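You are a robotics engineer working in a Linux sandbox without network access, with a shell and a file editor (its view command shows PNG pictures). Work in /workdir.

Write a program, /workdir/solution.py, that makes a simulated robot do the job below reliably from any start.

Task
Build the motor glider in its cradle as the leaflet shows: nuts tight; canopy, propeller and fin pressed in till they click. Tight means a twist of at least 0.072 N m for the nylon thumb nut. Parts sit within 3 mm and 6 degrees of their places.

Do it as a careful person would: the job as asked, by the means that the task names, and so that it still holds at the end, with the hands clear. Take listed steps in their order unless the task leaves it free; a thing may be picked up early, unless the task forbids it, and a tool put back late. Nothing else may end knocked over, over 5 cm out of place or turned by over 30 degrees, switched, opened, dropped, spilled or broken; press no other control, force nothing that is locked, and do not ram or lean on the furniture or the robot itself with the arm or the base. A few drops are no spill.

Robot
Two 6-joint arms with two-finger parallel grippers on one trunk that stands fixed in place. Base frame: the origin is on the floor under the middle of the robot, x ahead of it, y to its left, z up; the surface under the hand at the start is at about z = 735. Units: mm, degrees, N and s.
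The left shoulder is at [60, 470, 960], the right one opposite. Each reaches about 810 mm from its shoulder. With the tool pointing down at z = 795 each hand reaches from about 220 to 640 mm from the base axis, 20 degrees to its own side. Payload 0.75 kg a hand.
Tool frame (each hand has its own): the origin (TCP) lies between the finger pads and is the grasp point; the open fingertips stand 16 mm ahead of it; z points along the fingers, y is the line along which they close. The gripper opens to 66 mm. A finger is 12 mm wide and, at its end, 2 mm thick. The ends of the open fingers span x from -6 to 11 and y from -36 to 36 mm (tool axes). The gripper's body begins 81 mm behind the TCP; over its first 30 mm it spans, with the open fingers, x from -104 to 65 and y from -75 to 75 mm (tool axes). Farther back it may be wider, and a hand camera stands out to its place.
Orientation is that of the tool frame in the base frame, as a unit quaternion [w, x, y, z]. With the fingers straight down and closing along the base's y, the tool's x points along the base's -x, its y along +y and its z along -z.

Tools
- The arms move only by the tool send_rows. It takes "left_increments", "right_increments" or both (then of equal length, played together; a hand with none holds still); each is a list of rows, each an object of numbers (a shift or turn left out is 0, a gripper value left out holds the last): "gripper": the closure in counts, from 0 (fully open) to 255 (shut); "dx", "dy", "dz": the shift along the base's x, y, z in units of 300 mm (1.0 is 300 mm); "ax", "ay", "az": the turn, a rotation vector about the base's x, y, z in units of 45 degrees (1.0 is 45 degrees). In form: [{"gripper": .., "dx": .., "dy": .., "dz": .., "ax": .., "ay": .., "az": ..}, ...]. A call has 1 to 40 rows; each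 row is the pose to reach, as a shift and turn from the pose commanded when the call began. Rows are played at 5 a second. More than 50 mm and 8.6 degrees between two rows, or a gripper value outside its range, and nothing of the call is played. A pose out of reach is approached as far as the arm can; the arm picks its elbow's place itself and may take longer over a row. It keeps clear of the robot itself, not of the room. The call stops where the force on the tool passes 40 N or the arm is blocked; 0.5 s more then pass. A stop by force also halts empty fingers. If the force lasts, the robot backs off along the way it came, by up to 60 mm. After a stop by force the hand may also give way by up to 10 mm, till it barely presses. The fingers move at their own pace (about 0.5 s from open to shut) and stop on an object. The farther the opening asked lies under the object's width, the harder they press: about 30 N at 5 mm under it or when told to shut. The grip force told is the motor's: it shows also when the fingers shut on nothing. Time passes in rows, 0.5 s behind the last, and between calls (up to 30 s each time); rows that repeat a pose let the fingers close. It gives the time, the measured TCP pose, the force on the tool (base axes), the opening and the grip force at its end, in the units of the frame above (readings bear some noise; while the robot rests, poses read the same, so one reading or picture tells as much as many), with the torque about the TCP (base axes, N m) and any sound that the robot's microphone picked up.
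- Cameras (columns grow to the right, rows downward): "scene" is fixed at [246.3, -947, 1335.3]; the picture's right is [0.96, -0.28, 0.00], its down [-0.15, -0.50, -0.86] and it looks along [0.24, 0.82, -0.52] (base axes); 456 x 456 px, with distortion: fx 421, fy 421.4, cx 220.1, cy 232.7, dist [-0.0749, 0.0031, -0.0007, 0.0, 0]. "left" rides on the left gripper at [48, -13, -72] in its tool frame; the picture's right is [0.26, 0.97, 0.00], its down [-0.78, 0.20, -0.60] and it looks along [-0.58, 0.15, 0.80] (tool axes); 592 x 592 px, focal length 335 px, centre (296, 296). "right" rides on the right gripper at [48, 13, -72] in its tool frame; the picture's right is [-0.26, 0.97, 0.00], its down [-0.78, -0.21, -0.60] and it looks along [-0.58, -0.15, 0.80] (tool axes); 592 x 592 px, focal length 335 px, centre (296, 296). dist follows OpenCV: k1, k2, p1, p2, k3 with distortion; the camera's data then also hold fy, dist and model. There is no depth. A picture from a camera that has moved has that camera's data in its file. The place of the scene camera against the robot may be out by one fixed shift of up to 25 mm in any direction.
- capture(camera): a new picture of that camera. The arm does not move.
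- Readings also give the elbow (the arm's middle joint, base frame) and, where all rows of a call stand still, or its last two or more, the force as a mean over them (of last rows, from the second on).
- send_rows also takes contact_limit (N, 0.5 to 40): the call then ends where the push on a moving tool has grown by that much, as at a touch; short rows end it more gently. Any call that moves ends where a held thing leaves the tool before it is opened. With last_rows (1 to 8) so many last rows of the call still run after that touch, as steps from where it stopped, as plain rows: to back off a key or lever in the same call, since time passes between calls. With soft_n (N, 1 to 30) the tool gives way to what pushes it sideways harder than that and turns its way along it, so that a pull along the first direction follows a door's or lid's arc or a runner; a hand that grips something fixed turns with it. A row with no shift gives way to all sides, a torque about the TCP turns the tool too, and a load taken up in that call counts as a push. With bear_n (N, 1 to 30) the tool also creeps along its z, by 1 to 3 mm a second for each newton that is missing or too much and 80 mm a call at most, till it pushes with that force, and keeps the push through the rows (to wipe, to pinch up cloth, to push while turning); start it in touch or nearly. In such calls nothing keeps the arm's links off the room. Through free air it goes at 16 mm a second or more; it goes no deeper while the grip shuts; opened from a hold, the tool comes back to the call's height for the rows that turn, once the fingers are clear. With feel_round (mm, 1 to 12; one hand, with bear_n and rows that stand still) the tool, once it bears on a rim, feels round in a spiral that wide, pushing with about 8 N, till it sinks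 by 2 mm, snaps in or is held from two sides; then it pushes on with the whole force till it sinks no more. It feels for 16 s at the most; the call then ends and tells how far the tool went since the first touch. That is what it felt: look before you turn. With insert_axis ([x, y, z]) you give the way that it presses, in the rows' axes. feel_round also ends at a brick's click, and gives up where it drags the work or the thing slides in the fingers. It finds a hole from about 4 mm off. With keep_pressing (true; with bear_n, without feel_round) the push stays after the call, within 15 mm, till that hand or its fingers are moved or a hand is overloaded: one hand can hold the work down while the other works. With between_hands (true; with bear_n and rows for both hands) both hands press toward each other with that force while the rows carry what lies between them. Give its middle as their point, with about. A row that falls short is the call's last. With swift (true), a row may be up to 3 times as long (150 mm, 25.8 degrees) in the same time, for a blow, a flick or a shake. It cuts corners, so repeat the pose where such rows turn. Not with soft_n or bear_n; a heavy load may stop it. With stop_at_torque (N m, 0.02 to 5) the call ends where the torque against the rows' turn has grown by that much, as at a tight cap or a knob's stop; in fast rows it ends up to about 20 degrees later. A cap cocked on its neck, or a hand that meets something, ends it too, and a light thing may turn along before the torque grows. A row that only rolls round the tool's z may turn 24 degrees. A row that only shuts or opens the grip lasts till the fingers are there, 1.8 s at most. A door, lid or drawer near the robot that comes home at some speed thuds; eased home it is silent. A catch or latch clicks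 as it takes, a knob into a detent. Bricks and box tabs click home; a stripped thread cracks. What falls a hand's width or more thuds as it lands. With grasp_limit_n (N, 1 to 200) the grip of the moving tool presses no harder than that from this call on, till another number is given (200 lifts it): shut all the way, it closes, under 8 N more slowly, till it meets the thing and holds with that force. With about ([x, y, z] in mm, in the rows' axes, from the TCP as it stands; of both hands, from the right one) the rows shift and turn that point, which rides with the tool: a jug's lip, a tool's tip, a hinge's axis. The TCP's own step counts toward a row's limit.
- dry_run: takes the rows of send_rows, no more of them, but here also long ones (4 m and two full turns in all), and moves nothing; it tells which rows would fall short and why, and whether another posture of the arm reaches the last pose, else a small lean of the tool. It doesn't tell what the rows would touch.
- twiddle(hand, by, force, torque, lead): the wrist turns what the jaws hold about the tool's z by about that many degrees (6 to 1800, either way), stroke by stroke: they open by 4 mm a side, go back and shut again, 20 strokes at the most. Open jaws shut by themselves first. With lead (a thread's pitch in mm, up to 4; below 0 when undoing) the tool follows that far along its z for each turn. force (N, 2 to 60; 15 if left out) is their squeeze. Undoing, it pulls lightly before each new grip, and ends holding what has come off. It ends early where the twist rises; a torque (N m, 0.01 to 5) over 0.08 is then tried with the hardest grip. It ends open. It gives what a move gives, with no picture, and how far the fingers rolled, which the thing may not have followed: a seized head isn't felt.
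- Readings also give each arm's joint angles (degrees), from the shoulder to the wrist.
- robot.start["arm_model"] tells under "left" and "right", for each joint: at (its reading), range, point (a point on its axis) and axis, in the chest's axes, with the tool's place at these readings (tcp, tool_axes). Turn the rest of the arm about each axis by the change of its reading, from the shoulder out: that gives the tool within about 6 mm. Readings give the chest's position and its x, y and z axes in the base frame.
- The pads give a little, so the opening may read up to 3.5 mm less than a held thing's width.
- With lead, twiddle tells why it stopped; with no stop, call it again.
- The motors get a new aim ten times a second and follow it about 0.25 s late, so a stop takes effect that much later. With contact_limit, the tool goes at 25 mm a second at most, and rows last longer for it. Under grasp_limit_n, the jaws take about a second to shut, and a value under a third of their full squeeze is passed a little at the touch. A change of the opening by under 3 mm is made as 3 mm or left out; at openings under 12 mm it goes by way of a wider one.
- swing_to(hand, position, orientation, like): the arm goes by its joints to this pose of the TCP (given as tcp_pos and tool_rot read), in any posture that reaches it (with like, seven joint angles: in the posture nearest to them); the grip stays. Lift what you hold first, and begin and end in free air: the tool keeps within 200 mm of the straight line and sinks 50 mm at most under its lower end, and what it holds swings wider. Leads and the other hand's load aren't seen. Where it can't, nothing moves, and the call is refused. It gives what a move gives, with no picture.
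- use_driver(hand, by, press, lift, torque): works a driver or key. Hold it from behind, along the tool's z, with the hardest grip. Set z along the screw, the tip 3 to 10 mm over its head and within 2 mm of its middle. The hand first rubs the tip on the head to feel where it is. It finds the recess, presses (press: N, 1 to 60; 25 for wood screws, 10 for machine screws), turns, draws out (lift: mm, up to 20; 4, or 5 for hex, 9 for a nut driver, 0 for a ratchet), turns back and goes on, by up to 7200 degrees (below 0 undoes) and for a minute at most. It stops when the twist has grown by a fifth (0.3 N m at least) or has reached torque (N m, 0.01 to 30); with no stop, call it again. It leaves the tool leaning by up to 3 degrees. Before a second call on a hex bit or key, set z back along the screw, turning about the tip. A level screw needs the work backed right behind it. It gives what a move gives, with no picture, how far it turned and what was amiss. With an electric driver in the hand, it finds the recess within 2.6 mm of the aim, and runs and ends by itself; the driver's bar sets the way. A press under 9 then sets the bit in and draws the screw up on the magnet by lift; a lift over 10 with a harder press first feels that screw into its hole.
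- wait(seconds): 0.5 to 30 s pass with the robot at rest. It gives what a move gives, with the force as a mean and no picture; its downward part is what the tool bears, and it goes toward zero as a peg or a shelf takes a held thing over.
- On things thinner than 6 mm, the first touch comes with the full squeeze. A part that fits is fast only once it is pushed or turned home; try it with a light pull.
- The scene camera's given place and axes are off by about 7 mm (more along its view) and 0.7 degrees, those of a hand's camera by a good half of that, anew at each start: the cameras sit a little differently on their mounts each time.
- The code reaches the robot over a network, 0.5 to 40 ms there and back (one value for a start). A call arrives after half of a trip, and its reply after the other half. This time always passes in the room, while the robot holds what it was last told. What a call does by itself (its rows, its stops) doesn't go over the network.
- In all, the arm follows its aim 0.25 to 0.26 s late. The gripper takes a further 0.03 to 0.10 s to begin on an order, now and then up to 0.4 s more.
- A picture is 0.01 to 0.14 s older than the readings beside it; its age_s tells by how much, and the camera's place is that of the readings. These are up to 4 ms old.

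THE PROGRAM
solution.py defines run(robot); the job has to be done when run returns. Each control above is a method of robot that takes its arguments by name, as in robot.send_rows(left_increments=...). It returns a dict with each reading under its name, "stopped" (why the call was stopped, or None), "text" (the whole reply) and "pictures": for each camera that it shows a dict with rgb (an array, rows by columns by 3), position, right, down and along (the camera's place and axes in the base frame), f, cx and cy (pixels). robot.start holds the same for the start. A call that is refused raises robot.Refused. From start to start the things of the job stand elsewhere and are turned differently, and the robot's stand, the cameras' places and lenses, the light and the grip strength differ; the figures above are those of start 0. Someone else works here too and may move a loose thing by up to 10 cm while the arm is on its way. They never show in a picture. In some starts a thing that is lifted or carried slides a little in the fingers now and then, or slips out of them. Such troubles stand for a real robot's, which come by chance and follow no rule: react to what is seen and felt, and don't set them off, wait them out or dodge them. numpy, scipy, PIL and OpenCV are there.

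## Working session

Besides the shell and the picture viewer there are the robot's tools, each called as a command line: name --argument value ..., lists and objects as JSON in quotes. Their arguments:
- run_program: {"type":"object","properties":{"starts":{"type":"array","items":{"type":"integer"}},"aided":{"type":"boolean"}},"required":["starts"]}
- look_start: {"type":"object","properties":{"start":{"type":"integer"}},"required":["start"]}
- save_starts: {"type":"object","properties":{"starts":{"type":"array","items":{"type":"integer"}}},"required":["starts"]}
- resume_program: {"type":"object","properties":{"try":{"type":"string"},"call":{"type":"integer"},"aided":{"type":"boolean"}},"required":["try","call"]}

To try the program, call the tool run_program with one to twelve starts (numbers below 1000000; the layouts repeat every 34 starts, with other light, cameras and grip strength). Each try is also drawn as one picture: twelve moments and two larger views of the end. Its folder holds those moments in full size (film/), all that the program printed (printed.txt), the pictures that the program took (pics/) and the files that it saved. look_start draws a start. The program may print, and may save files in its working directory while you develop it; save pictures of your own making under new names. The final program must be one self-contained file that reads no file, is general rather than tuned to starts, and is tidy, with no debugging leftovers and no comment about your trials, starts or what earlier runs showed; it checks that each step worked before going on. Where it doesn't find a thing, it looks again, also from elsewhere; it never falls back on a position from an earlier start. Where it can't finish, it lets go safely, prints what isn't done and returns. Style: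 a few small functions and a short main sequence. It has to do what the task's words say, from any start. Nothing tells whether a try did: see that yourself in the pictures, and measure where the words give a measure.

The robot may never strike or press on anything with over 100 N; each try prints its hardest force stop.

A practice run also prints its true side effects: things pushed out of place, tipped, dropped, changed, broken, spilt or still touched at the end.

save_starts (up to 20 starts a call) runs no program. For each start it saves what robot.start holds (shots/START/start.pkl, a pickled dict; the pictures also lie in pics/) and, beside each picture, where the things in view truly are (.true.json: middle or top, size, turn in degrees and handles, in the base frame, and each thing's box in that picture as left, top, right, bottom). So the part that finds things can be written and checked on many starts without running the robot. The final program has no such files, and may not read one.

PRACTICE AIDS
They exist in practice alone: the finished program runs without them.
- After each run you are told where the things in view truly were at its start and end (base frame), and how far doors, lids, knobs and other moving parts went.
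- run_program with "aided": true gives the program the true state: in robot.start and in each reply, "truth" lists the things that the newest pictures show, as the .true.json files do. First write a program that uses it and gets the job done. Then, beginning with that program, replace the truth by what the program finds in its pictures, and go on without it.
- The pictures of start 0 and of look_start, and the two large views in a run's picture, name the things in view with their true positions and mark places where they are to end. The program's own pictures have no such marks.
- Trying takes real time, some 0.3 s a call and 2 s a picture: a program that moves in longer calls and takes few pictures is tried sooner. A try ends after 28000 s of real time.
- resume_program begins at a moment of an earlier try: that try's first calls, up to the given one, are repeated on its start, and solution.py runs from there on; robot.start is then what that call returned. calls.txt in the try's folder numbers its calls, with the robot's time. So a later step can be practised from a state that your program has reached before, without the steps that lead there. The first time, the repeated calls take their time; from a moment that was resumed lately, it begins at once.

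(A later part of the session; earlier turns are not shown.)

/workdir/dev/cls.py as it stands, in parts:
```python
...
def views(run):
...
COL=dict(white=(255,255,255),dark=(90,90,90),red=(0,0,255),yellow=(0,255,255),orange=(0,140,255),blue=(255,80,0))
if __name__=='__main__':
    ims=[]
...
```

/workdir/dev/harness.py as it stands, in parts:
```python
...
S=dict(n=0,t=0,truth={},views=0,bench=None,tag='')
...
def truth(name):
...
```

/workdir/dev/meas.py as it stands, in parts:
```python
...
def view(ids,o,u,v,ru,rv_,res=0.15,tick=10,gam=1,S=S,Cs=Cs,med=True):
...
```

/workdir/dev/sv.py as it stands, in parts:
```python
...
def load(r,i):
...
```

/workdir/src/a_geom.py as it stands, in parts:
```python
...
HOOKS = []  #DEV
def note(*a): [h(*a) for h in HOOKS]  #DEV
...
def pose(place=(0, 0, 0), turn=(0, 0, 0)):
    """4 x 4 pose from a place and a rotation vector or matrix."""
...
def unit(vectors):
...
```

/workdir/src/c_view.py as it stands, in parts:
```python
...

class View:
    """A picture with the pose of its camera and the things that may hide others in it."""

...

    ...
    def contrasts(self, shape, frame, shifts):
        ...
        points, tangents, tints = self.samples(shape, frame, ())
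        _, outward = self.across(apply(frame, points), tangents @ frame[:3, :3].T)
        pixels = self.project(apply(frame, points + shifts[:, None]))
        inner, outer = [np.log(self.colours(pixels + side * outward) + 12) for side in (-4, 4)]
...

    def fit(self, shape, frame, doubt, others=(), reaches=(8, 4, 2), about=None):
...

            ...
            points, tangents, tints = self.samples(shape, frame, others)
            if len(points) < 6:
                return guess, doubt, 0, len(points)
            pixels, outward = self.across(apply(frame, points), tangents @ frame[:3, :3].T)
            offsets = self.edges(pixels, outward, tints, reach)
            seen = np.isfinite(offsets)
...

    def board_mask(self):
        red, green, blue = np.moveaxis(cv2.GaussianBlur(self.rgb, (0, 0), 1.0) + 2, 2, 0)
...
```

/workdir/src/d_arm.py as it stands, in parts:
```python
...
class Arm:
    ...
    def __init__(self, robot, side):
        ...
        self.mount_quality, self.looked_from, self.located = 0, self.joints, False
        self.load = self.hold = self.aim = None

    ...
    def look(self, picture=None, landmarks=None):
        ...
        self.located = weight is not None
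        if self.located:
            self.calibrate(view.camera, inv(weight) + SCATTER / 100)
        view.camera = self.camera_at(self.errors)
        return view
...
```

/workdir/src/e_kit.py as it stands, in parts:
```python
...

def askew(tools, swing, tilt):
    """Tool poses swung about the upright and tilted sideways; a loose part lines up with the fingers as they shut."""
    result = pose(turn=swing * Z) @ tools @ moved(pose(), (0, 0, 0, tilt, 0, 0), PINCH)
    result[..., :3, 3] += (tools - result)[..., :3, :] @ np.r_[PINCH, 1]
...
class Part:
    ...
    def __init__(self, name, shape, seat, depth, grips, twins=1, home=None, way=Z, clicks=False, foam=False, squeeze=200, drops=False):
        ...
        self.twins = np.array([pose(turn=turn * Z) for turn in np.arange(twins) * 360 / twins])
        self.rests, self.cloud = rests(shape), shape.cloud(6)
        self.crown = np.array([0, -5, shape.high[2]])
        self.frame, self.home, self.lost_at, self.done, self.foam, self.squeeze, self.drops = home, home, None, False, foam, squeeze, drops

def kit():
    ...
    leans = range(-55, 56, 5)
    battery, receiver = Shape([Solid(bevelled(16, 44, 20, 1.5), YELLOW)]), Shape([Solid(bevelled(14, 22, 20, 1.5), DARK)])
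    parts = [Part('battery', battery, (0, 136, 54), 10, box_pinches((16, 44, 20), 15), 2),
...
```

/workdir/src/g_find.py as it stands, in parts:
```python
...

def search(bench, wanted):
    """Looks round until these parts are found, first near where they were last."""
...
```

```bash
cd /workdir; cp -r src src_bak6; python - <<'E'
import re
p='src/c_view.py';s=open(p).read()
s=s.replace('''    def board_mask(self):''','''    def seek(self, shape, frames, shifts):
        """Of some poses, each shifted by each of some steps, the one at which the shape's outline stands out best."""
        scores = np.array([self.contrasts(shape, frame, shifts @ frame[:3, :3]) for frame in frames])
        best, shift = np.unravel_index(scores.argmax(), scores.shape)
        return moved(frames[best], shifts[shift])

    def cover(self, things):
        """The pixels behind which these things lie, with a margin."""
        coarse = np.argwhere(np.ones((self.size // 4,) * 2))[:, ::-1] * 4 + 1.5
        hit = np.any([np.isfinite(self.depths(coarse, *thing).min(0)) for thing in things], 0).reshape(self.size // 4, -1)
        return cv2.dilate(np.kron(hit, np.ones((4, 4), 'u1')), np.ones((5, 5), 'u1')) > 0

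    def patches(self, logs, tint, blocked):
        """Outlines of compact patches that stand out by a tint, each cut out at the level where its border is sharpest."""
        shade, found, kept = logs @ np.array(tint, 'f4'), [], []
        slope = np.hypot(*np.gradient(shade)) * ~cv2.dilate(blocked.astype('u1'), np.ones((3, 3), 'u1')).astype(bool)
        for level in np.arange(0.2, 2.2, 0.12):
            for border in cv2.findContours(((shade > level) & ~blocked).astype('u1'), cv2.RETR_LIST, cv2.CHAIN_APPROX_NONE)[0]:
                hull = cv2.convexHull(border)[:, 0].astype('f4')
                if -cv2.contourArea(border, True) > max(60, 0.6 * cv2.contourArea(hull)):
                    found.append((slope[border[:, 0, 1], border[:, 0, 0]].mean(), hull))
        for sharpness, hull in sorted(found, key=lambda entry: -entry[0]):
            if sharpness > 0.035 and all(cv2.intersectConvexConvex(hull, other)[0] < 0.6 * max(map(cv2.contourArea, (hull, other))) for other in kept):
                kept.append(hull)
        return kept

    def board_mask(self):''')
s=s.replace('''        _, outward = self.across(apply(frame, points), tangents @ frame[:3, :3].T)
        pixels = self.project(apply(frame, points + shifts[:, None]))''','''        if len(points) < 6:
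            return np.zeros(len(shifts))
        _, outward = self.across(apply(frame, points), tangents @ frame[:3, :3].T)
        pixels = self.project(apply(frame, points + shifts[:, None]))''')
s=s.replace('''class View:
''','''class Patch:
    """A patch of a picture, to be matched with silhouettes; what is hidden doesn't count against them."""

    def __init__(self, hull, hidden):
        margin = int(np.ptp(hull, axis=0).max() / 2) + 8
        self.corner, (width, height) = hull.min(0).astype(int) - margin, np.ptp(hull, axis=0).astype(int) + 2 * margin
        self.mask = np.zeros((height, width), 'u1')
        self.mask = self.drawn(hull)
        outside = np.pad(hidden, margin, constant_values=True)[self.corner[1] + margin:, self.corner[0] + margin:]
        self.open = ~outside[:height, :width] | self.mask
        self.centre = self.centre_of(self.mask)

    def drawn(self, pixels):
        hull = cv2.convexHull(np.clip((pixels - self.corner) * 8, -1e5, 1e5).round().astype('i4'))
        return cv2.fillConvexPoly(np.zeros(self.mask.shape, 'u1'), hull, 1, shift=3) > 0

    def centre_of(self, mask):
        moments = cv2.moments(mask.view('u1'))
        return self.corner + np.array([moments['m10'], moments['m01']]) / max(moments['m00'], 1)

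    def match(self, pixels):
        """How well the hull of some pixels covers the patch, the share of it that is in sight, and how far it lies off."""
        whole = self.drawn(pixels)
        seen = whole & self.open
        return np.sum(seen & self.mask) / np.sum(seen | self.mask), seen.sum() / max(whole.sum(), 1), self.centre_of(seen) - self.centre


class View:
''')
open(p,'w').write(s)

p='src/g_find.py';s=open(p).read()
s=s.replace('''def search(bench, wanted):''','''def overhang(points):
    """How far points lie beyond the board's edge."""
    return (np.abs(points[..., :2]) - BOARD_HALF).max(-1)


def propped(part, frame):
    """A part that lies level across the board's edge, tipped over it until it meets the table."""
    middle, points = apply(frame, part.shape.middle), apply(frame, part.shape.points)
    axis = np.argmax(np.abs(middle[:2]) - BOARD_HALF)
    out = np.sign(middle[axis]) * np.eye(3)[axis]
    beyond = (points[points[:, 2] < 3] @ out).max() - BOARD_HALF[axis]
    return moved(frame, np.r_[0, 0, 0, np.degrees(np.arcsin(BOARD_THICKNESS / max(beyond, 19))) * np.cross(Z, out)], BOARD_HALF[axis] * out)


def ways_to_lie(bench, part, view, pixel):
    """Groups of frames in which a part could rest behind a pixel: on the board, the table, their edge or something else."""
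    away = min(view.depths(pixel[None], *thing).min() for thing in bench.things(part)[1:])
    tops = [(view.camera[:3, 3] + away * view.rays(pixel[None])[0])[2]] if away < np.inf else []
    for level, rest in itertools.product([0, -BOARD_THICKNESS / 2, -BOARD_THICKNESS] + tops, part.rests):
        middle = view.on_level(pixel, level + apply(rest, part.shape.middle)[2])[0]
        frames = [pose((*middle[:2], level), turn * Z) @ rest for turn in range(0, 360, 15)]
        inmost = [overhang(apply(frame, part.shape.points)).min() for frame in frames]
        if level == -BOARD_THICKNESS:
            yield [frame for frame, reach in zip(frames, inmost) if reach > -6]
        elif level == -BOARD_THICKNESS / 2:
            yield [propped(part, pose(-level * Z) @ frame) for frame, reach in zip(frames, inmost) if reach < 0 and overhang(middle) > -4]
        elif overhang(middle) < 5:
            yield frames


def play(part, frame):
    """How far a resting part may be from where it is thought to be."""
    flat = min(angle(frame[2, :3], rest[2, :3]) for rest in part.rests) < 2 and apply(frame, part.shape.points)[:, 2].min() < 1.5
    return spread(4, 4, 0.2, 0.3, 0.3, 8) if flat and frame is not part.home else spread(4, 4, 1, 3, 3, 8)


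def likelihood(part, frame):
    """A bonus for standing upright, or for having toppled away from the board."""
    middle = apply(frame, part.shape.middle)
    outward = unit(np.sign(middle[:2]) * np.maximum(np.abs(middle[:2]) - BOARD_HALF + 30, 0))
    return 0.04 * frame[2, 2] + 0.03 * frame[:2, 2] @ outward + 0.1 * (frame[2, 2] > 0.999 and overhang(middle) < -20)


def recognise(bench, arm, view, part):
    """The places in a view where such a part is seen to lie, as (score, frame), the best first."""
    logs, body, others, found = np.log(view.rgb + 8) - arm.mat_colour, part.shape.solids[0], screens(bench, arm, part), []
    hidden, sides = view.cover(others), np.ptp(body.points, axis=0)
    seated = [(other.shape, bench.fuselage @ other.seat) for other in bench.parts if other.done]
    blocked = view.cover([thing for thing in others + seated if thing[0].solids[0].tint not in (None, PALE) or thing[0] is STANDS]) if part.vivid else hidden
    for hull in view.patches(logs, body.tint, blocked):
        patch = Patch(hull, hidden)
        spot, colour = view.on_level(patch.centre, 0)[0], np.median(logs[tuple((np.argwhere(patch.mask) + patch.corner[::-1]).T)], 0)
        area = patch.mask.sum() * (apply(inv(view.camera), spot)[2] / view.focal) ** 2
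        if not (-215 < spot[0] < 420 and abs(spot[1]) < 600 and 0.4 / sides.max() < area / sides.prod() < 4 * norm(1 / sides)):
            continue
        note('patch', part.name, spot[:2], area, colour[::2] - colour[1], colour[1])  #DEV
        if norm(colour[::2] - colour[1] - part.hue) > 0.45:
            continue

        def aligned(frame):
            for _ in range(2):
                overlap, _, off = patch.match(view.project(apply(frame, body.points)))
                shift = np.subtract(*view.on_level(patch.centre - [0 * off, off], apply(frame, body.middle)[2]))
                frame = pose(-shift) @ frame
            return overlap + likelihood(part, frame), frame

        tries = [entry for frames in ways_to_lie(bench, part, view, patch.centre)
                 for entry in sorted(map(aligned, frames), key=lambda entry: -entry[0])[:4 // len(part.twins) or 1]]
        for _, guess in [entry for entry in sorted(tries, key=lambda entry: -entry[0])[:16] if entry[0] > 0.6]:
            fit = view.fit(part.shape, guess, play(part, guess), others, (6, 3, 2), apply(guess, part.shape.middle))
            overlap, in_sight, _ = patch.match(view.project(apply(fit[0], body.points)))
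            if overlap > 0.65 and in_sight > 0.7 and quality(fit) > 0.5 and room(bench.obstacles(part), apply(fit[0], part.cloud)) > -4:
                found.append((overlap + fit[2] / fit[3] + likelihood(part, fit[0]), fit[0]))
    return sorted(found, key=lambda entry: -entry[0])


def spot_parts(bench, arm, view):
    """Looks in a view for the parts whose places are not known, the bigger ones first."""
    for part in sorted(bench.parts, key=lambda part: -np.prod(part.shape.high - part.shape.low)):
        if part.frame is None and not (part.home is not None and measure(bench, arm, view, part, part.home)):
            for score, frame in recognise(bench, arm, view, part)[:1]:
                note('spotted', part.name, score, apply(frame, part.shape.middle), frame[2, :3])  #DEV
                if score > 1.45:
                    part.frame = frame


def search(bench, wanted):''')
open(p,'w').write(s)

p='src/e_kit.py';s=open(p).read()
s=s.replace('''        self.rests, self.cloud = rests(shape), shape.cloud(6)
''','''        self.rests, self.cloud = rests(shape), shape.cloud(6)
        self.hue, self.vivid = HUES[name], name in ('battery', 'servo', 'nut')
''')
s=s.replace('''

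def askew(''','''HUES = dict(battery=(0.42, -1.05), receiver=(0.3, -0.25), servo=(-0.15, 0.35), canopy=(0.1, 0.05), propeller=(0.37, -0.3),
            tailplane=(0.37, -0.3), fin=(1.2, -0.2), wing=(0.37, -0.3), nut=(0.9, -0.7))


def askew(''',1)
open(p,'w').write(s)

p='src/d_arm.py';s=open(p).read()
s=s.replace('''        if self.located:
            self.calibrate(''','''        if self.located:
            self.mat_colour = np.median(np.log(view.rgb[view.board_mask()] + 8), 0)
            self.calibrate(''')
s=s.replace("self.load = self.hold = self.aim = None","self.load = self.hold = self.aim = self.mat_colour = None")
open(p,'w').write(s)
E
cat > dev/rec.py <<'E'
from cls import *
import harness,g_find,a_geom
RUNS=['045_start%d'%s for s in(137,140,141,145,146,149,151,154,155,156,165,166)]+['041_start%d'%s for s in(9,16,22,25,20,28,5,19,29)]
def truths(run):
    I=views(run);T={}
    d=load(run,I[-1])[3];harness.S['truth']=d['truth']
    return {n:harness.truth(n) for n in('battery','receiver','servo','canopy','nut')}
def go(run,verbose=0):
    T=truths(run);B0=None;out=[];t0=time.time();cur=[0]
    def hook(*a):
        if a[0]=='spotted':
            t=min(T[a[1]],key=lambda t:norm(t[0]-a[3]),default=None)
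            out.append('  v%d %-8s %.2f at %s up %s | '%(cur[0],a[1],a[2],a[3].round().astype(int),a[4].round(2))+('err %s tilt %s'%((a[3]-t[0]).round().astype(int),t[2]) if t else ''))
        elif verbose: out.append(' '.join(map(harness.fmt,a)))
    a_geom.HOOKS[:]=[hook]
    for k,i in enumerate(views(run)):
        B,arm,v,d=load(run,i);cur[0]=k
        if B0 is None:
            for p in B.parts:
                if p.home is None: p.frame=None
        else:
            for p,q in zip(B.parts,B0.parts): p.frame=q.frame
        B0=B;arm.mat_colour=np.median(np.log(v.rgb[v.board_mask()]+8),0)
        spot_parts(B,arm,v)
        if all(p.frame is not None for p in B.parts): break
    print(run,'views',k+1,'missing',[(p.name,[t[0].round().astype(int).tolist() for t in T[p.name]]) for p in B.parts if p.frame is None],'%.1fs'%(time.time()-t0))
    return out,B
if __name__=='__main__':
    for r in [a for a in sys.argv[1:] if '_' in a] or RUNS:
        out,B=go(r,'-v' in sys.argv)
        for l in out:
            e=re.search(r'err \[(.*)\]',l)
            if '-a' in sys.argv or '-v' in sys.argv or not e or max(abs(int(x)) for x in e[1].split())>2 or 'tilt 0' not in l or ' 1.]' not in l.replace('  ',' ').replace('. ]','.]') or float(l.split()[2])<1.6: print(l)
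E
cd dev; python rec.py -v 045_start137 045_start155 | cut -c1-150
```

```text
045_start137 views 7 missing [('nut', [[51, -164, 6], [73, -16, 6]]), ('nut', [[51, -164, 6], [73, -16, 6]])] 14.4s
patch canopy [ -30.25 -430.89] 558.98 [-0.14 0.31] -0.78
patch canopy [ -89.68 -169.53] 569.88 [0.13 0.01] -0.91
patch battery [ 51.19 -163.75] 227.51 [ 0.87 -0.7 ] -0.58
patch battery [ -51.47 -298.68] 1100.31 [ 1.23 -0.26] -0.71
patch battery [-126.78 -199.51] 4684.33 [ 1.28 -0.26] -0.78
patch battery [-125.22 -151.88] 921.78 [ 1.18 -0.27] -0.60
patch battery [ 99.67 -289.54] 501.15 [ 1.3 -0.28] -0.69
patch battery [-150.08 -151.6 ] 130.00 [ 1.36 -0.29] -0.80
patch battery [ 23.56 -144.08] 2416.72 [ 0.3 -0.26] 0.25
patch battery [ 116.57 -472.29] 189.67 [ 1.07 -0.29] -1.02
patch battery [ 179.89 -468.46] 3162.16 [ 0.47 -0.57] 0.31
patch servo [ -30.65 -431.78] 530.82 [-0.16 0.35] -0.84
patch servo [ -28.47 -429.52] 288.04 [-0.24 0.43] -0.99
patch servo [-178.92 -84.81] 122.13 [-0.15 0.25] -1.01
patch servo [ 39.95 -161.05] 115.03 [ 0.09 -0. ] -0.91
patch servo [-178.01 -83.64] 197.09 [0.01 0.21] -0.86
patch servo [ -28.55 -426.52] 143.99 [-0.25 0.43] -1.04
patch servo [ 41.76 -145.6 ] 679.71 [ 0.04 -0. ] -0.62
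patch servo [ -42.29 -272.28] 139.13 [ 0.1 -0.03] -0.55
patch servo [ -91.51 -191.57] 219.03 [0.08 0.04] -0.94
patch servo [ 3.05 -179.75] 93.75 [ 0.08 -0.02] -0.58
  v0 servo    1.63 at [ -29 -425   13] up [0. 0. 1.] | err [-2  2  0] tilt 0
patch servo [-178.92 -84.81] 122.13 [-0.15 0.25] -1.01
patch servo [ 39.95 -161.05] 115.03 [ 0.09 -0. ] -0.91
patch servo [-178.01 -83.64] 197.09 [0.01 0.21] -0.86
patch servo [ 41.76 -145.6 ] 679.71 [ 0.04 -0. ] -0.62
patch servo [ -42.29 -272.28] 139.13 [ 0.1 -0.03] -0.55
patch servo [ -91.51 -191.57] 219.03 [0.08 0.04] -0.94
patch servo [ 3.05 -179.75] 93.75 [ 0.08 -0.02] -0.58
patch receiver [ 115.33 -467.68] 228.77 [ 1.11 -0.23] -1.06
patch receiver [-178.93 -84.13] 133.02 [-0.15 0.24] -1.00
patch receiver [ -89.68 -169.53] 569.88 [0.13 0.01] -0.91
patch receiver [-177.69 -83.22] 223.69 [0.04 0.16] -0.78
patch receiver [ 41.2 -161.84] 195.19 [ 0.16 -0.07] -0.86
patch receiver [ 40.93 -162.09] 119.78 [ 0.13 -0.03] -0.94
patch nut [ 51.06 -163.71] 247.80 [ 0.82 -0.69] -0.58
patch nut [ -51.57 -298.73] 1138.03 [ 1.23 -0.26] -0.71
patch nut [-125.3 -151.89] 891.16 [ 1.18 -0.27] -0.61
patch nut [ 99.69 -289.29] 513.29 [ 1.3 -0.27] -0.69
patch nut [-150.98 -151.61] 106.48 [ 1.38 -0.29] -0.83
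patch nut [ 51.1 -163.91] 141.48 [ 0.92 -0.76] -0.56
patch nut [ 116.3 -470.76] 212.50 [ 1.1 -0.24] -1.05
patch nut [ 51.06 -163.71] 247.80 [ 0.82 -0.69] -0.58
patch nut [ -51.57 -298.73] 1138.03 [ 1.23 -0.26] -0.71
patch nut [-125.3 -151.89] 891.16 [ 1.18 -0.27] -0.61
patch nut [ 99.69 -289.29] 513.29 [ 1.3 -0.27] -0.69
patch nut [-150.98 -151.61] 106.48 [ 1.38 -0.29] -0.83
patch nut [ 51.1 -163.91] 141.48 [ 0.92 -0.76] -0.56
patch nut [ 116.3 -470.76] 212.50 [ 1.1 -0.24] -1.05
patch canopy [418.53 104.81] 563.33 [ 0.45 -0.5 ] -0.37
patch canopy [101.82 256.39] 631.00 [0.01 0.1 ] -1.28
patch canopy [113.07 253.58] 1378.92 [ 0.18 -0.02] -0.86
patch canopy [128.02 251.4 ] 504.00 [ 0.19 -0.03] -0.82
patch canopy [ 12.42 262.12] 906.71 [ 0.06 -0.02] -0.72
patch canopy [-205.67 187.33] 576.06 [ 0.53 -0.4 ] -2.23
patch canopy [-70.78 456.49] 2120.03 [ 0.54 -0.63] -0.32
patch canopy [ 22.25 198.43] 876.19 [ 0.11 -0.02] -0.84
patch canopy [-206.53 49.56] 477.86 [ 0.91 -0.71] -1.14
patch battery [ 25.54 247.27] 823.81 [ 0.52 -1.48] -0.10
patch battery [-120.56 197.18] 4347.15 [ 1.18 -0.27] -0.54
patch battery [ 79.38 -23.65] 170.89 [ 0.76 -0.7 ] -0.09
patch battery [-135.17 148.11] 397.44 [ 0.95 -0.28] -0.27
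patch battery [ 35.05 171.7 ] 1818.23 [ 1.44 -0.28] -0.92
patch battery [ 28.39 250.54] 403.10 [ 0.55 -1.64] -0.11
patch battery [-201.8 308.26] 584.44 [ 0.83 -0.73] -1.43
patch battery [-199.79 315.83] 289.40 [ 0.85 -0.82] -1.44
patch battery [115.28 253.7 ] 230.95 [ 0.27 -0.16] -0.34
patch battery [ 52.54 -79.74] 258.03 [ 0.31 -0.29] 0.29
patch battery [ 21.64 173.66] 409.84 [ 1.65 -0.27] -1.22
  v1 battery  1.85 at [ 21 246  10] up [0. 0. 1.] | err [ 0 -1  0] tilt 0
patch servo [101.34 256.51] 601.43 [0. 0.1] -1.29
patch servo [ 98.55 255.82] 350.76 [-0.06 0.12] -1.42
patch servo [128.28 250.85] 507.84 [ 0.19 -0.03] -0.82
patch servo [-207.37 228.05] 171.17 [ 0.42 -0.33] -1.87
patch servo [ -1.56 161.37] 171.76 [ 0.17 -0.04] -1.43
patch servo [-2.44 16.64] 174.01 [ 0.15 -0.06] -0.90
patch servo [ 16.37 193.94] 121.26 [ 0.12 -0.03] -1.02
patch receiver [418.53 104.81] 563.33 [ 0.45 -0.5 ] -0.37
patch receiver [101.82 256.39] 631.00 [0.01 0.1 ] -1.28
patch receiver [113.07 253.58] 1378.92 [ 0.18 -0.02] -0.86
patch receiver [ 99.14 255.78] 383.41 [-0.05 0.12] -1.39
patch receiver [ 96.49 256.39] 200.86 [-0.08 0.13] -1.49
patch receiver [128.02 251.4 ] 504.00 [ 0.19 -0.03] -0.82
patch receiver [-199.31 317.56] 242.08 [ 0.86 -0.82] -1.47
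patch receiver [-205.67 187.33] 576.06 [ 0.53 -0.4 ] -2.23
patch receiver [-4.27 15.72] 135.02 [ 0.13 -0.05] -0.93
patch receiver [-70.78 456.49] 2120.03 [ 0.54 -0.63] -0.32
patch receiver [ 22.25 198.43] 876.19 [ 0.11 -0.02] -0.84
patch receiver [ -2.93 161.26] 171.39 [ 0.11 -0.03] -1.37
patch receiver [-206.53 49.56] 477.86 [ 0.91 -0.71] -1.14
  v1 receiver 1.83 at [123 251  10] up [-0.  0.  1.] | err [-169 -122   12] tilt 0
patch nut [ 79.36 -23.66] 175.84 [ 0.74 -0.69] -0.09
patch nut [-135.12 148.03] 381.46 [ 0.96 -0.27] -0.28
patch nut [-143.74 147.88] 130.99 [ 1.21 -0.29] -0.56
patch nut [ 79.66 -23.96] 102.84 [ 0.83 -0.74] -0.11
patch nut [-200.55 314.17] 359.51 [ 0.84 -0.81] -1.43
patch nut [-206.35 299.14] 1065.69 [ 0.82 -0.65] -1.43
patch nut [ 52.3 -82.32] 128.52 [ 0.34 -0.34] -0.01
patch nut [ 51.63 174.06] 359.35 [ 1.45 -0.29] -0.93
patch nut [-147.43 185.79] 119.55 [ 1.59 -0.26] -1.04
patch nut [ 21.93 174.08] 523.24 [ 1.64 -0.27] -1.21
patch nut [-203.03 90.03] 91.52 [ 0.94 -1.08] -1.04
patch nut [ 79.36 -23.66] 175.84 [ 0.74 -0.69] -0.09
patch nut [-135.12 148.03] 381.46 [ 0.96 -0.27] -0.28
patch nut [-143.74 147.88] 130.99 [ 1.21 -0.29] -0.56
patch nut [ 79.66 -23.96] 102.84 [ 0.83 -0.74] -0.11
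patch nut [-200.55 314.17] 359.51 [ 0.84 -0.81] -1.43
patch nut [-206.35 299.14] 1065.69 [ 0.82 -0.65] -1.43
patch nut [ 52.3 -82.32] 128.52 [ 0.34 -0.34] -0.01
patch nut [ 51.63 174.06] 359.35 [ 1.45 -0.29] -0.93
patch nut [-147.43 185.79] 119.55 [ 1.59 -0.26] -1.04
patch nut [ 21.93 174.08] 523.24 [ 1.64 -0.27] -1.21
patch nut [-203.03 90.03] 91.52 [ 0.94 -1.08] -1.04
patch servo [ 53.37 -158.61] 173.83 [ 0.34 -0.31] -1.17
patch servo [-182.39 -83.11] 370.89 [-0.11 0.28] -0.46
patch servo [-179.93 -90.84] 96.84 [-0.23 0.41] -0.83
patch servo [-201.44 -481.11] 107.79 [ 0.7 -0.44] -1.28
patch servo [-212.6 -45.27] 104.81 [ 0.98 -0.71] -2.11
patch servo [ -48.82 -273.77] 365.16 [ 0.2 -0. ] -1.13
patch servo [ -44.96 -271.27] 876.97 [ 0.17 -0.02] -0.93
  v2 servo    1.78 at [-182  -86   13] up [-0. -0.  1.] | err [-1  1  0] tilt 0
patch nut [ 107.69 -296.18] 837.86 [ 1.39 -0.29] -0.82
patch nut [ -45.97 -295.35] 1011.53 [ 1.26 -0.26] -1.04
patch nut [-141.17 -198.44] 328.16 [ 1.54 -0.25] -1.19
patch nut [ -45.62 -287.98] 468.78 [ 1.41 -0.29] -1.33
patch nut [ -44.62 -283.3 ] 229.33 [ 1.48 -0.29] -1.44
patch nut [-206.75 -48.92] 1023.38 [ 0.98 -0.96] -1.71
patch nut [-204.6 -36.44] 327.13 [ 0.95 -1.12] -1.60
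patch nut [-214.36 -404.62] 409.66 [ 1. -1.26] -0.87
patch nut [-201.83 -311.88] 214.14 [ 0.91 -1.16] -1.05
patch nut [-212.87 -286.75] 250.76 [ 1.08 -1.3 ] -1.51
patch nut [-208.31 -363.44] 105.58 [ 1.04 -1.03] -1.17
patch nut [-211.66 -287.02] 130.01 [ 1.09 -1.38] -1.51
patch nut [-206.24 -363.88] 269.47 [ 1.02 -0.9 ] -1.13
patch nut [ -97.94 -194.64] 1022.85 [ 1.44 -0.29] -1.24
patch nut [ 53.23 -158.1 ] 200.98 [ 0.34 -0.32] -1.14
patch nut [ 107.69 -296.18] 837.86 [ 1.39 -0.29] -0.82
patch nut [ -45.97 -295.35] 1011.53 [ 1.26 -0.26] -1.04
patch nut [-141.17 -198.44] 328.16 [ 1.54 -0.25] -1.19
patch nut [ -45.62 -287.98] 468.78 [ 1.41 -0.29] -1.33
patch nut [ -44.62 -283.3 ] 229.33 [ 1.48 -0.29] -1.44
patch nut [-206.75 -48.92] 1023.38 [ 0.98 -0.96] -1.71
patch nut [-204.6 -36.44] 327.13 [ 0.95 -1.12] -1.60
patch nut [-214.36 -404.62] 409.66 [ 1. -1.26] -0.87
patch nut [-201.83 -311.88] 214.14 [ 0.91 -1.16] -1.05
patch nut [-212.87 -286.75] 250.76 [ 1.08 -1.3 ] -1.51
patch nut [-208.31 -363.44] 105.58 [ 1.04 -1.03] -1.17
patch nut [-211.66 -287.02] 130.01 [ 1.09 -1.38] -1.51
patch nut [-206.24 -363.88] 269.47 [ 1.02 -0.9 ] -1.13
patch nut [ -97.94 -194.64] 1022.85 [ 1.44 -0.29] -1.24
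patch nut [ 53.23 -158.1 ] 200.98 [ 0.34 -0.32] -1.14
patch canopy [113.15 293.19] 4913.35 [0.03 0.09] -0.94
patch canopy [123.35 455.69] 929.76 [ 0.5 -0.61] -0.87
patch canopy [119.91 457.06] 1577.06 [ 0.5 -0.61] -0.77
patch canopy [111.35 311.67] 1736.36 [0.01 0.11] -1.20
patch canopy [127.43 453.61] 506.77 [ 0.5 -0.61] -0.95
patch canopy [111.46 319.66] 1009.21 [0.02 0.1 ] -1.29
patch canopy [ 27.36 188.84] 1674.43 [ 0.08 -0.01] -0.92
  v3 canopy   1.82 at [114 290  13] up [-0. -0.  1.] | err [1 4 1] tilt 0
patch nut [ 12.58 168.42] 1344.73 [ 1.49 -0.21] -1.18
patch nut [ -0.9 165.68] 311.63 [ 1.58 -0.26] -1.18
patch nut [11.93 69.69] 182.94 [ 0.34 -0.32] -0.95
patch nut [ 24.46 166.12] 383.60 [ 1.49 -0.28] -1.11
patch nut [ 27.71 165.65] 211.34 [ 1.54 -0.29] -1.20
patch nut [12.37 81.19] 801.29 [ 0.27 -0.23] -0.32
patch nut [ 12.58 168.42] 1344.73 [ 1.49 -0.21] -1.18
patch nut [ -0.9 165.68] 311.63 [ 1.58 -0.26] -1.18
patch nut [11.93 69.69] 182.94 [ 0.34 -0.32] -0.95
patch nut [ 24.46 166.12] 383.60 [ 1.49 -0.28] -1.11
patch nut [ 27.71 165.65] 211.34 [ 1.54 -0.29] -1.20
patch nut [12.37 81.19] 801.29 [ 0.27 -0.23] -0.32
patch nut [-99.27 140.09] 386.79 [ 1.14 -0.28] -0.59
patch nut [25.4 55.12] 303.35 [ 0.47 -0.18] -0.51
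patch nut [-207.49 315.23] 227.63 [ 0.94 -1.21] -1.52
patch nut [-211.88 365.15] 212.41 [ 1.01 -1.21] -1.43
patch nut [-203.63 435.58] 239.37 [ 0.97 -1.21] -1.51
patch nut [27.5 57.61] 655.26 [ 0.33 -0.21] -0.17
patch nut [-95.02 140.45] 169.37 [ 1.23 -0.29] -0.68
patch nut [-208.31 315.05] 120.28 [ 0.94 -1.28] -1.53
patch nut [-210.15 346.33] 163.77 [ 1.01 -1.35] -1.34
patch nut [-200.89 375.61] 111.96 [ 0.86 -1.35] -1.03
patch nut [ 62.64 -132.04] 254.80 [ 0.33 -0.3 ] -0.69
patch nut [-208.87 365.15] 112.48 [ 1.03 -1.28] -1.43
patch nut [ 63.05 -168.91] 307.50 [ 0.31 -0.3 ] -0.61
patch nut [ 86.38 -108.62] 368.57 [ 0.26 -0.25] 0.30
patch nut [62.33 75.76] 545.49 [ 0.29 -0.25] -0.57
patch nut [-99.27 140.09] 386.79 [ 1.14 -0.28] -0.59
patch nut [25.4 55.12] 303.35 [ 0.47 -0.18] -0.51
patch nut [-207.49 315.23] 227.63 [ 0.94 -1.21] -1.52
patch nut [-211.88 365.15] 212.41 [ 1.01 -1.21] -1.43
patch nut [-203.63 435.58] 239.37 [ 0.97 -1.21] -1.51
patch nut [27.5 57.61] 655.26 [ 0.33 -0.21] -0.17
patch nut [-95.02 140.45] 169.37 [ 1.23 -0.29] -0.68
patch nut [-208.31 315.05] 120.28 [ 0.94 -1.28] -1.53
patch nut [-210.15 346.33] 163.77 [ 1.01 -1.35] -1.34
patch nut [-200.89 375.61] 111.96 [ 0.86 -1.35] -1.03
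patch nut [ 62.64 -132.04] 254.80 [ 0.33 -0.3 ] -0.69
patch nut [-208.87 365.15] 112.48 [ 1.03 -1.28] -1.43
patch nut [ 63.05 -168.91] 307.50 [ 0.31 -0.3 ] -0.61
patch nut [ 86.38 -108.62] 368.57 [ 0.26 -0.25] 0.30
patch nut [62.33 75.76] 545.49 [ 0.29 -0.25] -0.57
patch nut [ -51.14 -287.97] 1253.23 [ 1.27 -0.27] -0.63
patch nut [-151.36 -552. ] 171.43 [ 1.06 -1.33] -1.05
patch nut [-150.75 -553.51] 87.78 [ 1.07 -1.41] -1.06
patch nut [-180.31 -559.51] 192.54 [ 1.03 -1.29] -0.99
patch nut [-149.87 -508.29] 125.90 [ 0.95 -1.07] -0.73
patch nut [-157.58 -533.71] 278.62 [ 0.97 -1.1 ] -0.86
patch nut [-160.9 -505.29] 995.23 [ 0.92 -0.94] -0.73
patch nut [-158.12 -533.19] 144.09 [ 0.98 -1.18] -0.87
patch nut [ -51.14 -287.97] 1253.23 [ 1.27 -0.27] -0.63
patch nut [-151.36 -552. ] 171.43 [ 1.06 -1.33] -1.05
patch nut [-150.75 -553.51] 87.78 [ 1.07 -1.41] -1.06
patch nut [-180.31 -559.51] 192.54 [ 1.03 -1.29] -0.99
patch nut [-149.87 -508.29] 125.90 [ 0.95 -1.07] -0.73
patch nut [-157.58 -533.71] 278.62 [ 0.97 -1.1 ] -0.86
patch nut [-160.9 -505.29] 995.23 [ 0.92 -0.94] -0.73
patch nut [-158.12 -533.19] 144.09 [ 0.98 -1.18] -0.87
patch nut [48.57 91.99] 314.44 [ 1.04 -0.19] -1.22
patch nut [-88.09 154.62] 356.85 [ 1.47 -0.29] -1.54
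patch nut [48.73 24.21] 94.97 [ 0.95 -0.19] -1.07
patch nut [48.27 93.6 ] 519.05 [ 0.61 -0.21] -0.71
patch nut [ -40.81 -322.19] 501.47 [ 1.01 -0.23] -0.40
patch nut [ 119.16 -325.69] 371.85 [ 0.54 -0.15] 0.03
patch nut [49.05 24.29] 146.41 [ 0.6 -0.17] -0.61
patch nut [ 53.21 168.05] 557.60 [ 0.49 -0.2 ] -0.56
patch nut [ 101.95 -136.1 ] 185.80 [ 0.3 -0.3] -0.63
patch nut [ 101.98 -180.19] 202.46 [ 0.29 -0.29] -0.63
patch nut [ 70.57 165.23] 1255.41 [ 0.3 -0.24] -0.21
patch nut [-211.98 43.3 ] 102.63 [ 0.95 -0.98] -1.27
patch nut [100.91 108.88] 566.28 [ 0.29 -0.28] -0.60
patch nut [48.57 91.99] 314.44 [ 1.04 -0.19] -1.22
patch nut [-88.09 154.62] 356.85 [ 1.47 -0.29] -1.54
patch nut [48.73 24.21] 94.97 [ 0.95 -0.19] -1.07
patch nut [48.27 93.6 ] 519.05 [ 0.61 -0.21] -0.71
patch nut [ -40.81 -322.19] 501.47 [ 1.01 -0.23] -0.40
patch nut [ 119.16 -325.69] 371.85 [ 0.54 -0.15] 0.03
patch nut [49.05 24.29] 146.41 [ 0.6 -0.17] -0.61
patch nut [ 53.21 168.05] 557.60 [ 0.49 -0.2 ] -0.56
patch nut [ 101.95 -136.1 ] 185.80 [ 0.3 -0.3] -0.63
patch nut [ 101.98 -180.19] 202.46 [ 0.29 -0.29] -0.63
patch nut [ 70.57 165.23] 1255.41 [ 0.3 -0.24] -0.21
patch nut [-211.98 43.3 ] 102.63 [ 0.95 -0.98] -1.27
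patch nut [100.91 108.88] 566.28 [ 0.29 -0.28] -0.60
045_start155 views 7 missing [('servo', [[-100, -258, 13], [-93, -349, 13]]), ('canopy', [[227, 439, 6]])] 16.8s
patch canopy [-105.78 -475.62] 912.28 [ 0.92 -0.67] -0.81
patch canopy [-107.56 -462.95] 467.18 [ 0.95 -0.7 ] -0.94
patch canopy [-103.15 -341.14] 1093.93 [0.01 0.05] -0.28
patch battery [ 99.52 -296.83] 915.14 [ 1.22 -0.27] -0.65
patch battery [-126.38 -148.49] 907.42 [ 1.14 -0.28] -0.57
patch battery [ -53.12 -297.02] 1072.60 [ 1.19 -0.26] -0.78
patch battery [-107.96 -454.58] 202.61 [ 0.96 -0.73] -0.88
patch battery [-107.56 -363.21] 155.77 [ 0.26 -0.21] 0.37
patch battery [-109.71 -254.05] 164.28 [ 0.27 -0.2 ] 0.33
patch battery [-105.18 -477.84] 989.23 [ 0.9 -0.65] -0.78
patch battery [-105.03 -485.05] 588.41 [ 0.89 -0.62] -0.76
patch battery [-106.79 -471.06] 181.18 [ 0.96 -0.76] -0.88
patch battery [-148.32 -199.36] 1178.11 [ 1.33 -0.27] -0.75
patch battery [ 25.57 -162.92] 726.46 [ 0.29 -0.26] 0.13
patch battery [ 120.49 -469.42] 196.08 [ 1.01 -0.38] -0.82
patch battery [-154.06 -203.11] 183.93 [ 1.52 -0.27] -1.00
patch servo [ -97.94 -350.56] 359.14 [-0.07 0.21] -0.60
patch servo [ 68.24 -257.23] 808.45 [ 0.04 -0.03] -0.91
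patch servo [ 68.11 -260.92] 194.37 [ 0.08 -0.05] -1.19
patch servo [ 64.12 -256.04] 1412.76 [ 0.05 -0.03] -0.75
patch servo [ 69.06 -258.96] 481.38 [ 0.05 -0.04] -1.01
patch servo [ -99.29 -346.48] 674.87 [-0.03 0.12] -0.43
patch servo [-106.87 -461.3 ] 91.22 [ 0.8 -0.47] -1.35
patch servo [ 23.66 -166.22] 92.15 [ 0.3 -0.28] -0.72
patch servo [ -35.55 -267.14] 262.57 [ 0.09 -0.03] -0.69
  v0 servo    1.76 at [ -97 -349   13] up [ 0. -0.  1.] | err [-3  0  0] tilt 0
patch servo [ 68.24 -257.23] 808.45 [ 0.04 -0.03] -0.91
patch servo [ 68.11 -260.92] 194.37 [ 0.08 -0.05] -1.19
patch servo [ 64.12 -256.04] 1412.76 [ 0.05 -0.03] -0.75
patch servo [ 69.06 -258.96] 481.38 [ 0.05 -0.04] -1.01
patch servo [-106.87 -461.3 ] 91.22 [ 0.8 -0.47] -1.35
patch servo [ 23.66 -166.22] 92.15 [ 0.3 -0.28] -0.72
patch servo [ -35.55 -267.14] 262.57 [ 0.09 -0.03] -0.69
patch receiver [-105.78 -475.62] 912.28 [ 0.92 -0.67] -0.81
patch receiver [ 118.47 -464.37] 260.47 [ 0.98 -0.34] -0.90
patch receiver [-107.56 -462.95] 467.18 [ 0.95 -0.7 ] -0.94
patch receiver [-107.25 -461.36] 184.35 [ 0.85 -0.55] -1.22
patch receiver [ 66.66 -261.69] 118.63 [ 0.09 -0.06] -1.28
patch receiver [ 66.74 -260.77] 217.03 [ 0.07 -0.05] -1.17
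patch nut [ 99.81 -296.78] 923.81 [ 1.21 -0.27] -0.65
patch nut [-126.22 -148.48] 890.18 [ 1.14 -0.28] -0.58
patch nut [ -53.3 -297.06] 1117.41 [ 1.18 -0.26] -0.78
patch nut [-108.37 -454.46] 188.66 [ 0.96 -0.73] -0.88
patch nut [-109.09 -254.88] 216.17 [ 0.25 -0.15] 0.22
patch nut [-148.24 -147.93] 177.11 [ 1.28 -0.29] -0.72
patch nut [-105.57 -476.65] 927.29 [ 0.92 -0.67] -0.80
patch nut [-152.7 -147.98] 78.46 [ 1.35 -0.29] -0.82
patch nut [-149.44 -201.48] 976.39 [ 1.36 -0.26] -0.78
patch nut [ 121.55 -470.65] 168.54 [ 1.07 -0.37] -0.89
patch nut [-153.69 -199.34] 347.84 [ 1.49 -0.26] -0.96
patch nut [-105.27 -484.97] 551.99 [ 0.89 -0.62] -0.77
patch nut [-107.01 -471.13] 174.18 [ 0.96 -0.75] -0.88
patch nut [ 25.43 -162.89] 739.61 [ 0.29 -0.26] 0.13
patch nut [ 99.81 -296.78] 923.81 [ 1.21 -0.27] -0.65
patch nut [-126.22 -148.48] 890.18 [ 1.14 -0.28] -0.58
patch nut [ -53.3 -297.06] 1117.41 [ 1.18 -0.26] -0.78
patch nut [-108.37 -454.46] 188.66 [ 0.96 -0.73] -0.88
patch nut [-109.09 -254.88] 216.17 [ 0.25 -0.15] 0.22
patch nut [-148.24 -147.93] 177.11 [ 1.28 -0.29] -0.72
patch nut [-105.57 -476.65] 927.29 [ 0.92 -0.67] -0.80
patch nut [-152.7 -147.98] 78.46 [ 1.35 -0.29] -0.82
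patch nut [-149.44 -201.48] 976.39 [ 1.36 -0.26] -0.78
patch nut [ 121.55 -470.65] 168.54 [ 1.07 -0.37] -0.89
patch nut [-153.69 -199.34] 347.84 [ 1.49 -0.26] -0.96
patch nut [-105.27 -484.97] 551.99 [ 0.89 -0.62] -0.77
patch nut [-107.01 -471.13] 174.18 [ 0.96 -0.75] -0.88
patch nut [ 25.43 -162.89] 739.61 [ 0.29 -0.26] 0.13
patch canopy [-74.45 493.06] 1794.12 [ 0.25 -0.2 ] -0.88
patch canopy [ 66.28 312.07] 672.25 [0.05 0.01] -0.97
patch canopy [-103.27 301.14] 466.88 [ 0.19 -0.32] -0.47
patch canopy [-70.26 511.87] 3223.55 [ 0.35 -0.21] -0.84
patch canopy [ 67.12 315.68] 1219.07 [-0.01 0.03] -0.58
patch canopy [ 65.72 453.13] 716.83 [ 0.49 -0.61] -0.58
patch canopy [ 25.61 201.05] 823.17 [0. 0.03] -0.68
patch battery [ 71.45 270.22] 232.62 [ 0.57 -0.54] -0.17
patch battery [-113.56 297.87] 1306.53 [ 0.27 -0.83] 0.20
patch battery [-128.05 145.41] 947.36 [ 0.78 -0.23] -0.31
patch battery [ 68.92 309.33] 262.52 [ 0.28 -0.2 ] -1.31
patch battery [-152.53 144.61] 135.33 [ 1.04 -0.25] -0.57
patch battery [ 33.73 180.42] 169.92 [ 1.29 -0.14] -1.30
patch battery [-78.26 476.91] 214.32 [ 0.46 -0.44] -1.52
patch battery [-114.93 311.39] 284.69 [ 0.27 -0.89] 0.21
  v1 battery  2.10 at [-109  296   10] up [0. 0. 1.] | err [3 0 0] tilt 0
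patch servo [-82.64 476.58] 373.39 [ 0.44 -0.41] -1.37
patch servo [-61.09 558.75] 196.96 [ 0.35 -0.26] -0.89
patch servo [-74.64 494.67] 1817.97 [ 0.25 -0.19] -0.88
patch servo [ 67.13 309.39] 425.76 [ 0.27 -0.18] -1.29
patch servo [-72.81 502.61] 1101.85 [ 0.24 -0.17] -0.87
patch servo [-59.11 558.14] 90.17 [ 0.36 -0.26] -0.91
patch servo [ 66.7 313.75] 891.09 [-0. 0.01] -0.73
patch servo [-69.67 531.14] 141.49 [ 0.44 -0.46] -0.92
patch servo [ 24.98 200.68] 790.14 [0.01 0.03] -0.70
patch servo [ 29.74 193.84] 1329.53 [0.13 0.03] -0.67
patch receiver [-82.95 476.34] 353.10 [ 0.44 -0.42] -1.39
patch receiver [ 67.95 309.39] 381.33 [ 0.27 -0.19] -1.29
patch receiver [-60.96 558.63] 196.29 [ 0.35 -0.26] -0.89
patch receiver [-81.98 453.21] 383.68 [ 0.53 -0.57] -0.71
patch receiver [-74.11 488.54] 137.36 [ 0.4 -0.36] -1.07
patch receiver [-74.45 493.06] 1794.12 [ 0.25 -0.2 ] -0.88
patch receiver [ 66.28 312.07] 672.25 [0.05 0.01] -0.97
patch receiver [-67.54 529.83] 348.57 [ 0.44 -0.46] -0.79
patch receiver [-69.91 530.37] 182.63 [ 0.45 -0.44] -0.89
patch receiver [-93.81 453.17] 116.73 [ 0.54 -0.56] -0.87
patch receiver [ 67.12 315.68] 1219.07 [-0.01 0.03] -0.58
patch receiver [ 65.72 453.13] 716.83 [ 0.49 -0.61] -0.58
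patch receiver [-95.69 193.6 ] 154.13 [ 0.43 -0.04] -1.49
patch receiver [ 25.61 201.05] 823.17 [0. 0.03] -0.68
patch receiver [ 55.5 451.53] 118.25 [ 0.5 -0.62] -0.66
  v1 receiver 1.86 at [ 65 307  10] up [0. 0. 1.] | err [ 2 -1  0] tilt 0
patch nut [ 71.45 270.22] 232.62 [ 0.57 -0.54] -0.17
patch nut [-127.91 145.48] 969.58 [ 0.78 -0.23] -0.31
patch nut [-151.62 144.62] 171.75 [ 1.01 -0.25] -0.54
patch nut [ 33.91 180.4 ] 180.55 [ 1.26 -0.14] -1.29
patch nut [ 34.89 178.37] 100.60 [ 1.41 -0.17] -1.31
patch nut [-82.57 476.79] 80.22 [ 0.48 -0.43] -1.59
patch nut [-74.8 476.85] 92.14 [ 0.49 -0.44] -1.61
patch nut [ 71.04 270.88] 110.55 [ 0.63 -0.59] -0.17
  v1 nut      2.01 at [ 70 270   6] up [ 0. -0.  1.] | err [ 2 -1  0] tilt 0
patch nut [-127.91 145.48] 969.58 [ 0.78 -0.23] -0.31
patch nut [-151.62 144.62] 171.75 [ 1.01 -0.25] -0.54
patch nut [ 33.91 180.4 ] 180.55 [ 1.26 -0.14] -1.29
patch nut [ 34.89 178.37] 100.60 [ 1.41 -0.17] -1.31
patch nut [-82.57 476.79] 80.22 [ 0.48 -0.43] -1.59
patch nut [-74.8 476.85] 92.14 [ 0.49 -0.44] -1.61
patch canopy [-213.63 263.11] 1105.11 [ 0.93 -1.19] -1.32
patch canopy [-211.35 266.02] 579.85 [ 0.98 -1.22] -1.39
patch canopy [ 13.46 197.2 ] 741.25 [ 0.04 -0.01] -0.79
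patch servo [ -97.89 -269.88] 119.73 [0.04 0.36] -0.77
patch servo [ -4.25 -266.52] 291.26 [ 0.16 -0.09] -1.16
patch servo [ -45.69 -283.08] 461.11 [ 0.47 -0.08] -1.22
patch servo [ 92.91 -278.97] 241.29 [ 0.28 -0.08] -0.77
patch servo [ -42.22 -279.99] 219.20 [ 0.28 -0.05] -1.33
patch servo [ -41.74 -280.27] 134.90 [ 0.26 -0.06] -1.39
patch servo [10.55 28.16] 452.21 [ 0.1 -0.06] -1.24
patch servo [-155.59 150.87] 1056.75 [0.04 0. ] -0.52
patch servo [-213.67 219.93] 134.43 [ 0.91 -0.71] -1.60
patch servo [-151.48 149.27] 356.03 [0.05 0.01] -0.66
patch servo [10.59 20.85] 241.79 [ 0.13 -0.1 ] -1.39
patch servo [ 18.31 -87.38] 803.29 [ 0.09 -0.04] -0.55
patch servo [-75.74 196.02] 533.98 [0.02 0.02] -0.62
patch servo [-25.06 384.74] 133.84 [-0.03 0.02] -0.67
patch servo [-73.33 194.93] 1138.43 [0.03 0.02] -0.52
patch servo [ 16.47 197.14] 1033.29 [ 0.19 -0.01] -0.86
patch servo [-78.83 192.41] 118.78 [0.02 0.03] -0.75
patch servo [ 14.42 193.21] 544.40 [ 0.1 -0.02] -0.97
patch servo [ 13.43 189.55] 324.11 [ 0.08 -0.02] -1.04
patch servo [ 22.04 -165.96] 531.09 [ 0.08 -0.03] -0.59
patch servo [-148.34 215.62] 209.33 [0.03 0.02] -0.44
patch nut [-115.31 157.82] 700.03 [ 1.31 -0.29] -1.19
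patch nut [ -46.21 -310.46] 957.43 [ 1.15 -0.26] -0.49
patch nut [-105.19 -179.42] 487.76 [ 1.02 -0.27] -0.37
patch nut [ 107.03 -310.96] 662.37 [ 1.08 -0.27] -0.40
patch nut [-104.22 157.9 ] 323.94 [ 1.4 -0.3] -1.27
patch nut [24.12 71.7 ] 543.44 [ 0.48 -0.19] -0.45
patch nut [-138.59 157.78] 104.23 [ 1.34 -0.28] -1.30
patch nut [-200.23 284.03] 85.38 [ 0.98 -1.1 ] -1.52
patch nut [-106.24 158.55] 168.47 [ 1.47 -0.31] -1.36
patch nut [-213.7 257.92] 1269.86 [ 0.91 -1.23] -1.23
patch nut [-95.22 184.4 ] 381.32 [ 1.53 -0.32] -1.56
patch nut [-100.48 -178.77] 187.82 [ 1.07 -0.28] -0.41
patch nut [ 45.7 202.2] 504.26 [ 1.62 -0.29] -1.24
patch canopy [ 21.65 -140.7 ] 743.17 [ 0.01 -0.01] -0.74
patch canopy [-212.27 -433.31] 521.50 [ 0.97 -1.17] -0.80
patch servo [ -99.81 -258.4 ] 226.83 [-0.06 0.31] -0.81
patch servo [-101.25 -257.93] 137.35 [-0.11 0.36] -0.85
patch servo [-195.86 -510.76] 96.55 [ 0.7 -0.37] -1.24
patch servo [ 20.96 -140.5 ] 866.15 [ 0.02 -0.01] -0.74
patch servo [-202.47 -76.79] 154.08 [ 0.94 -1.03] -1.62
patch nut [ -47.86 -293.49] 993.87 [ 1.33 -0.25] -1.14
patch nut [ 106.07 -293.79] 799.74 [ 1.26 -0.28] -0.71
patch nut [ 195.96 -401.2 ] 256.67 [ 0.67 -0.59] -0.16
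patch nut [ -99.04 -248.31] 171.92 [ 0.26 -0.21] -0.12
patch nut [-204.73 -315.67] 284.34 [ 1.06 -1.41] -1.28
patch nut [-213.29 -266.98] 177.10 [ 0.98 -1.38] -1.16
patch nut [-200.97 -392.29] 123.33 [ 1.02 -0.91] -1.19
patch nut [-207.72 -433.48] 337.19 [ 0.98 -1.22] -0.81
patch nut [-125.96 -475.01] 113.46 [ 0.97 -1.2 ] -0.79
patch nut [-128.43 -473.98] 291.41 [ 0.97 -1.1 ] -0.77
patch nut [-209.93 -455. ] 107.31 [ 0.96 -1.21] -0.73
patch nut [-210.77 -81.22] 97.97 [ 0.93 -1.06] -1.59
  v3 nut      1.85 at [ 188 -399    6] up [-0.8  -0.08  0.6 ] | err [-3 -2  0] tilt 0
patch canopy [-178.88 588.51] 543.12 [ 0.38 -0.33] -1.25
patch canopy [-69.81 500.03] 508.98 [ 0.52 -0.57] -1.31
patch canopy [-214.52 432.33] 2141.37 [ 0.89 -0.91] -1.69
patch canopy [-187.69 541.09] 1972.95 [ 0.29 -0.25] -1.02
patch canopy [-214.46 442.1 ] 985.02 [ 0.98 -0.92] -1.93
patch canopy [-197.44 492.63] 1236.83 [ 0.58 -0.62] -1.23
patch canopy [-208.14 463.7 ] 464.62 [ 0.43 -0.38] -1.39
patch canopy [238.07 411.55] 1551.41 [ 0.15 -0.07] -0.80
patch canopy [-207.28 491.94] 597.67 [ 0.6 -0.66] -1.32
patch canopy [231.76 410.21] 529.71 [0.15 0.01] -0.93
patch canopy [ 18.55 185.8 ] 1582.87 [0.11 0.01] -0.95
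patch canopy [ 15.47 179.29] 930.10 [0.09 0.01] -1.19
patch servo [-170.94 589.03] 197.39 [ 0.34 -0.31] -1.17
patch servo [-178.69 588.82] 541.92 [ 0.38 -0.33] -1.25
patch servo [-183.59 589.49] 192.48 [ 0.48 -0.38] -1.85
patch servo [-68.66 502.74] 261.40 [ 0.57 -0.61] -1.84
patch servo [-156.69 521.14] 269.37 [ 0.36 -0.34] -1.23
patch servo [-157.21 474.18] 160.54 [ 0.37 -0.31] -0.90
patch servo [242.88 411.54] 1266.73 [0.13 0.02] -0.84
patch servo [-87.98 582.04] 125.94 [ 0.35 -0.26] -0.81
patch servo [-182.54 511.24] 201.01 [ 0.25 -0.2 ] -0.72
patch servo [-97.99 582.53] 148.87 [ 0.35 -0.25] -0.84
patch servo [-92.79 454.03] 172.40 [ 0.4 -0.32] -1.53
patch servo [-96.07 470.38] 101.44 [ 0.36 -0.28] -0.79
patch servo [-204.56 511.9 ] 147.82 [ 0.29 -0.22] -0.91
patch servo [-95.28 517.87] 261.04 [ 0.37 -0.32] -1.18
patch servo [-189.82 572.68] 119.67 [ 0.21 -0.31] -0.84
patch servo [-70.96 580.77] 102.54 [ 0.39 -0.29] -0.81
patch servo [-189.28 539.15] 1762.11 [ 0.29 -0.22] -1.05
patch servo [-136.56 228.91] 180.08 [0.12 0.02] -0.95
patch servo [ 15.65 178.85] 946.73 [0.11 0.01] -1.20
patch servo [-210.39 456.21] 982.92 [ 0.41 -0.35] -1.42
patch servo [-135.39 227.36] 88.27 [0.11 0.02] -1.20
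patch servo [ 13.46 172.63] 511.13 [0.08 0. ] -1.34
patch servo [-205.37 492.2 ] 755.48 [ 0.6 -0.65] -1.31
patch servo [-210.68 483.89] 104.65 [ 0.61 -0.65] -1.42
patch servo [-69.82 542.27] 132.81 [ 0.28 -0.21] -1.08
patch servo [ 32.64 -23.76] 485.84 [ 0.32 -0.26] -1.20
patch servo [ 34.4 -64.13] 540.48 [ 0.32 -0.28] -1.60
patch servo [ 31.69 -62.66] 292.13 [ 0.34 -0.27] -1.73
patch servo [ 75.77 -59.82] 1804.36 [-0.01 0.02] -0.50
```

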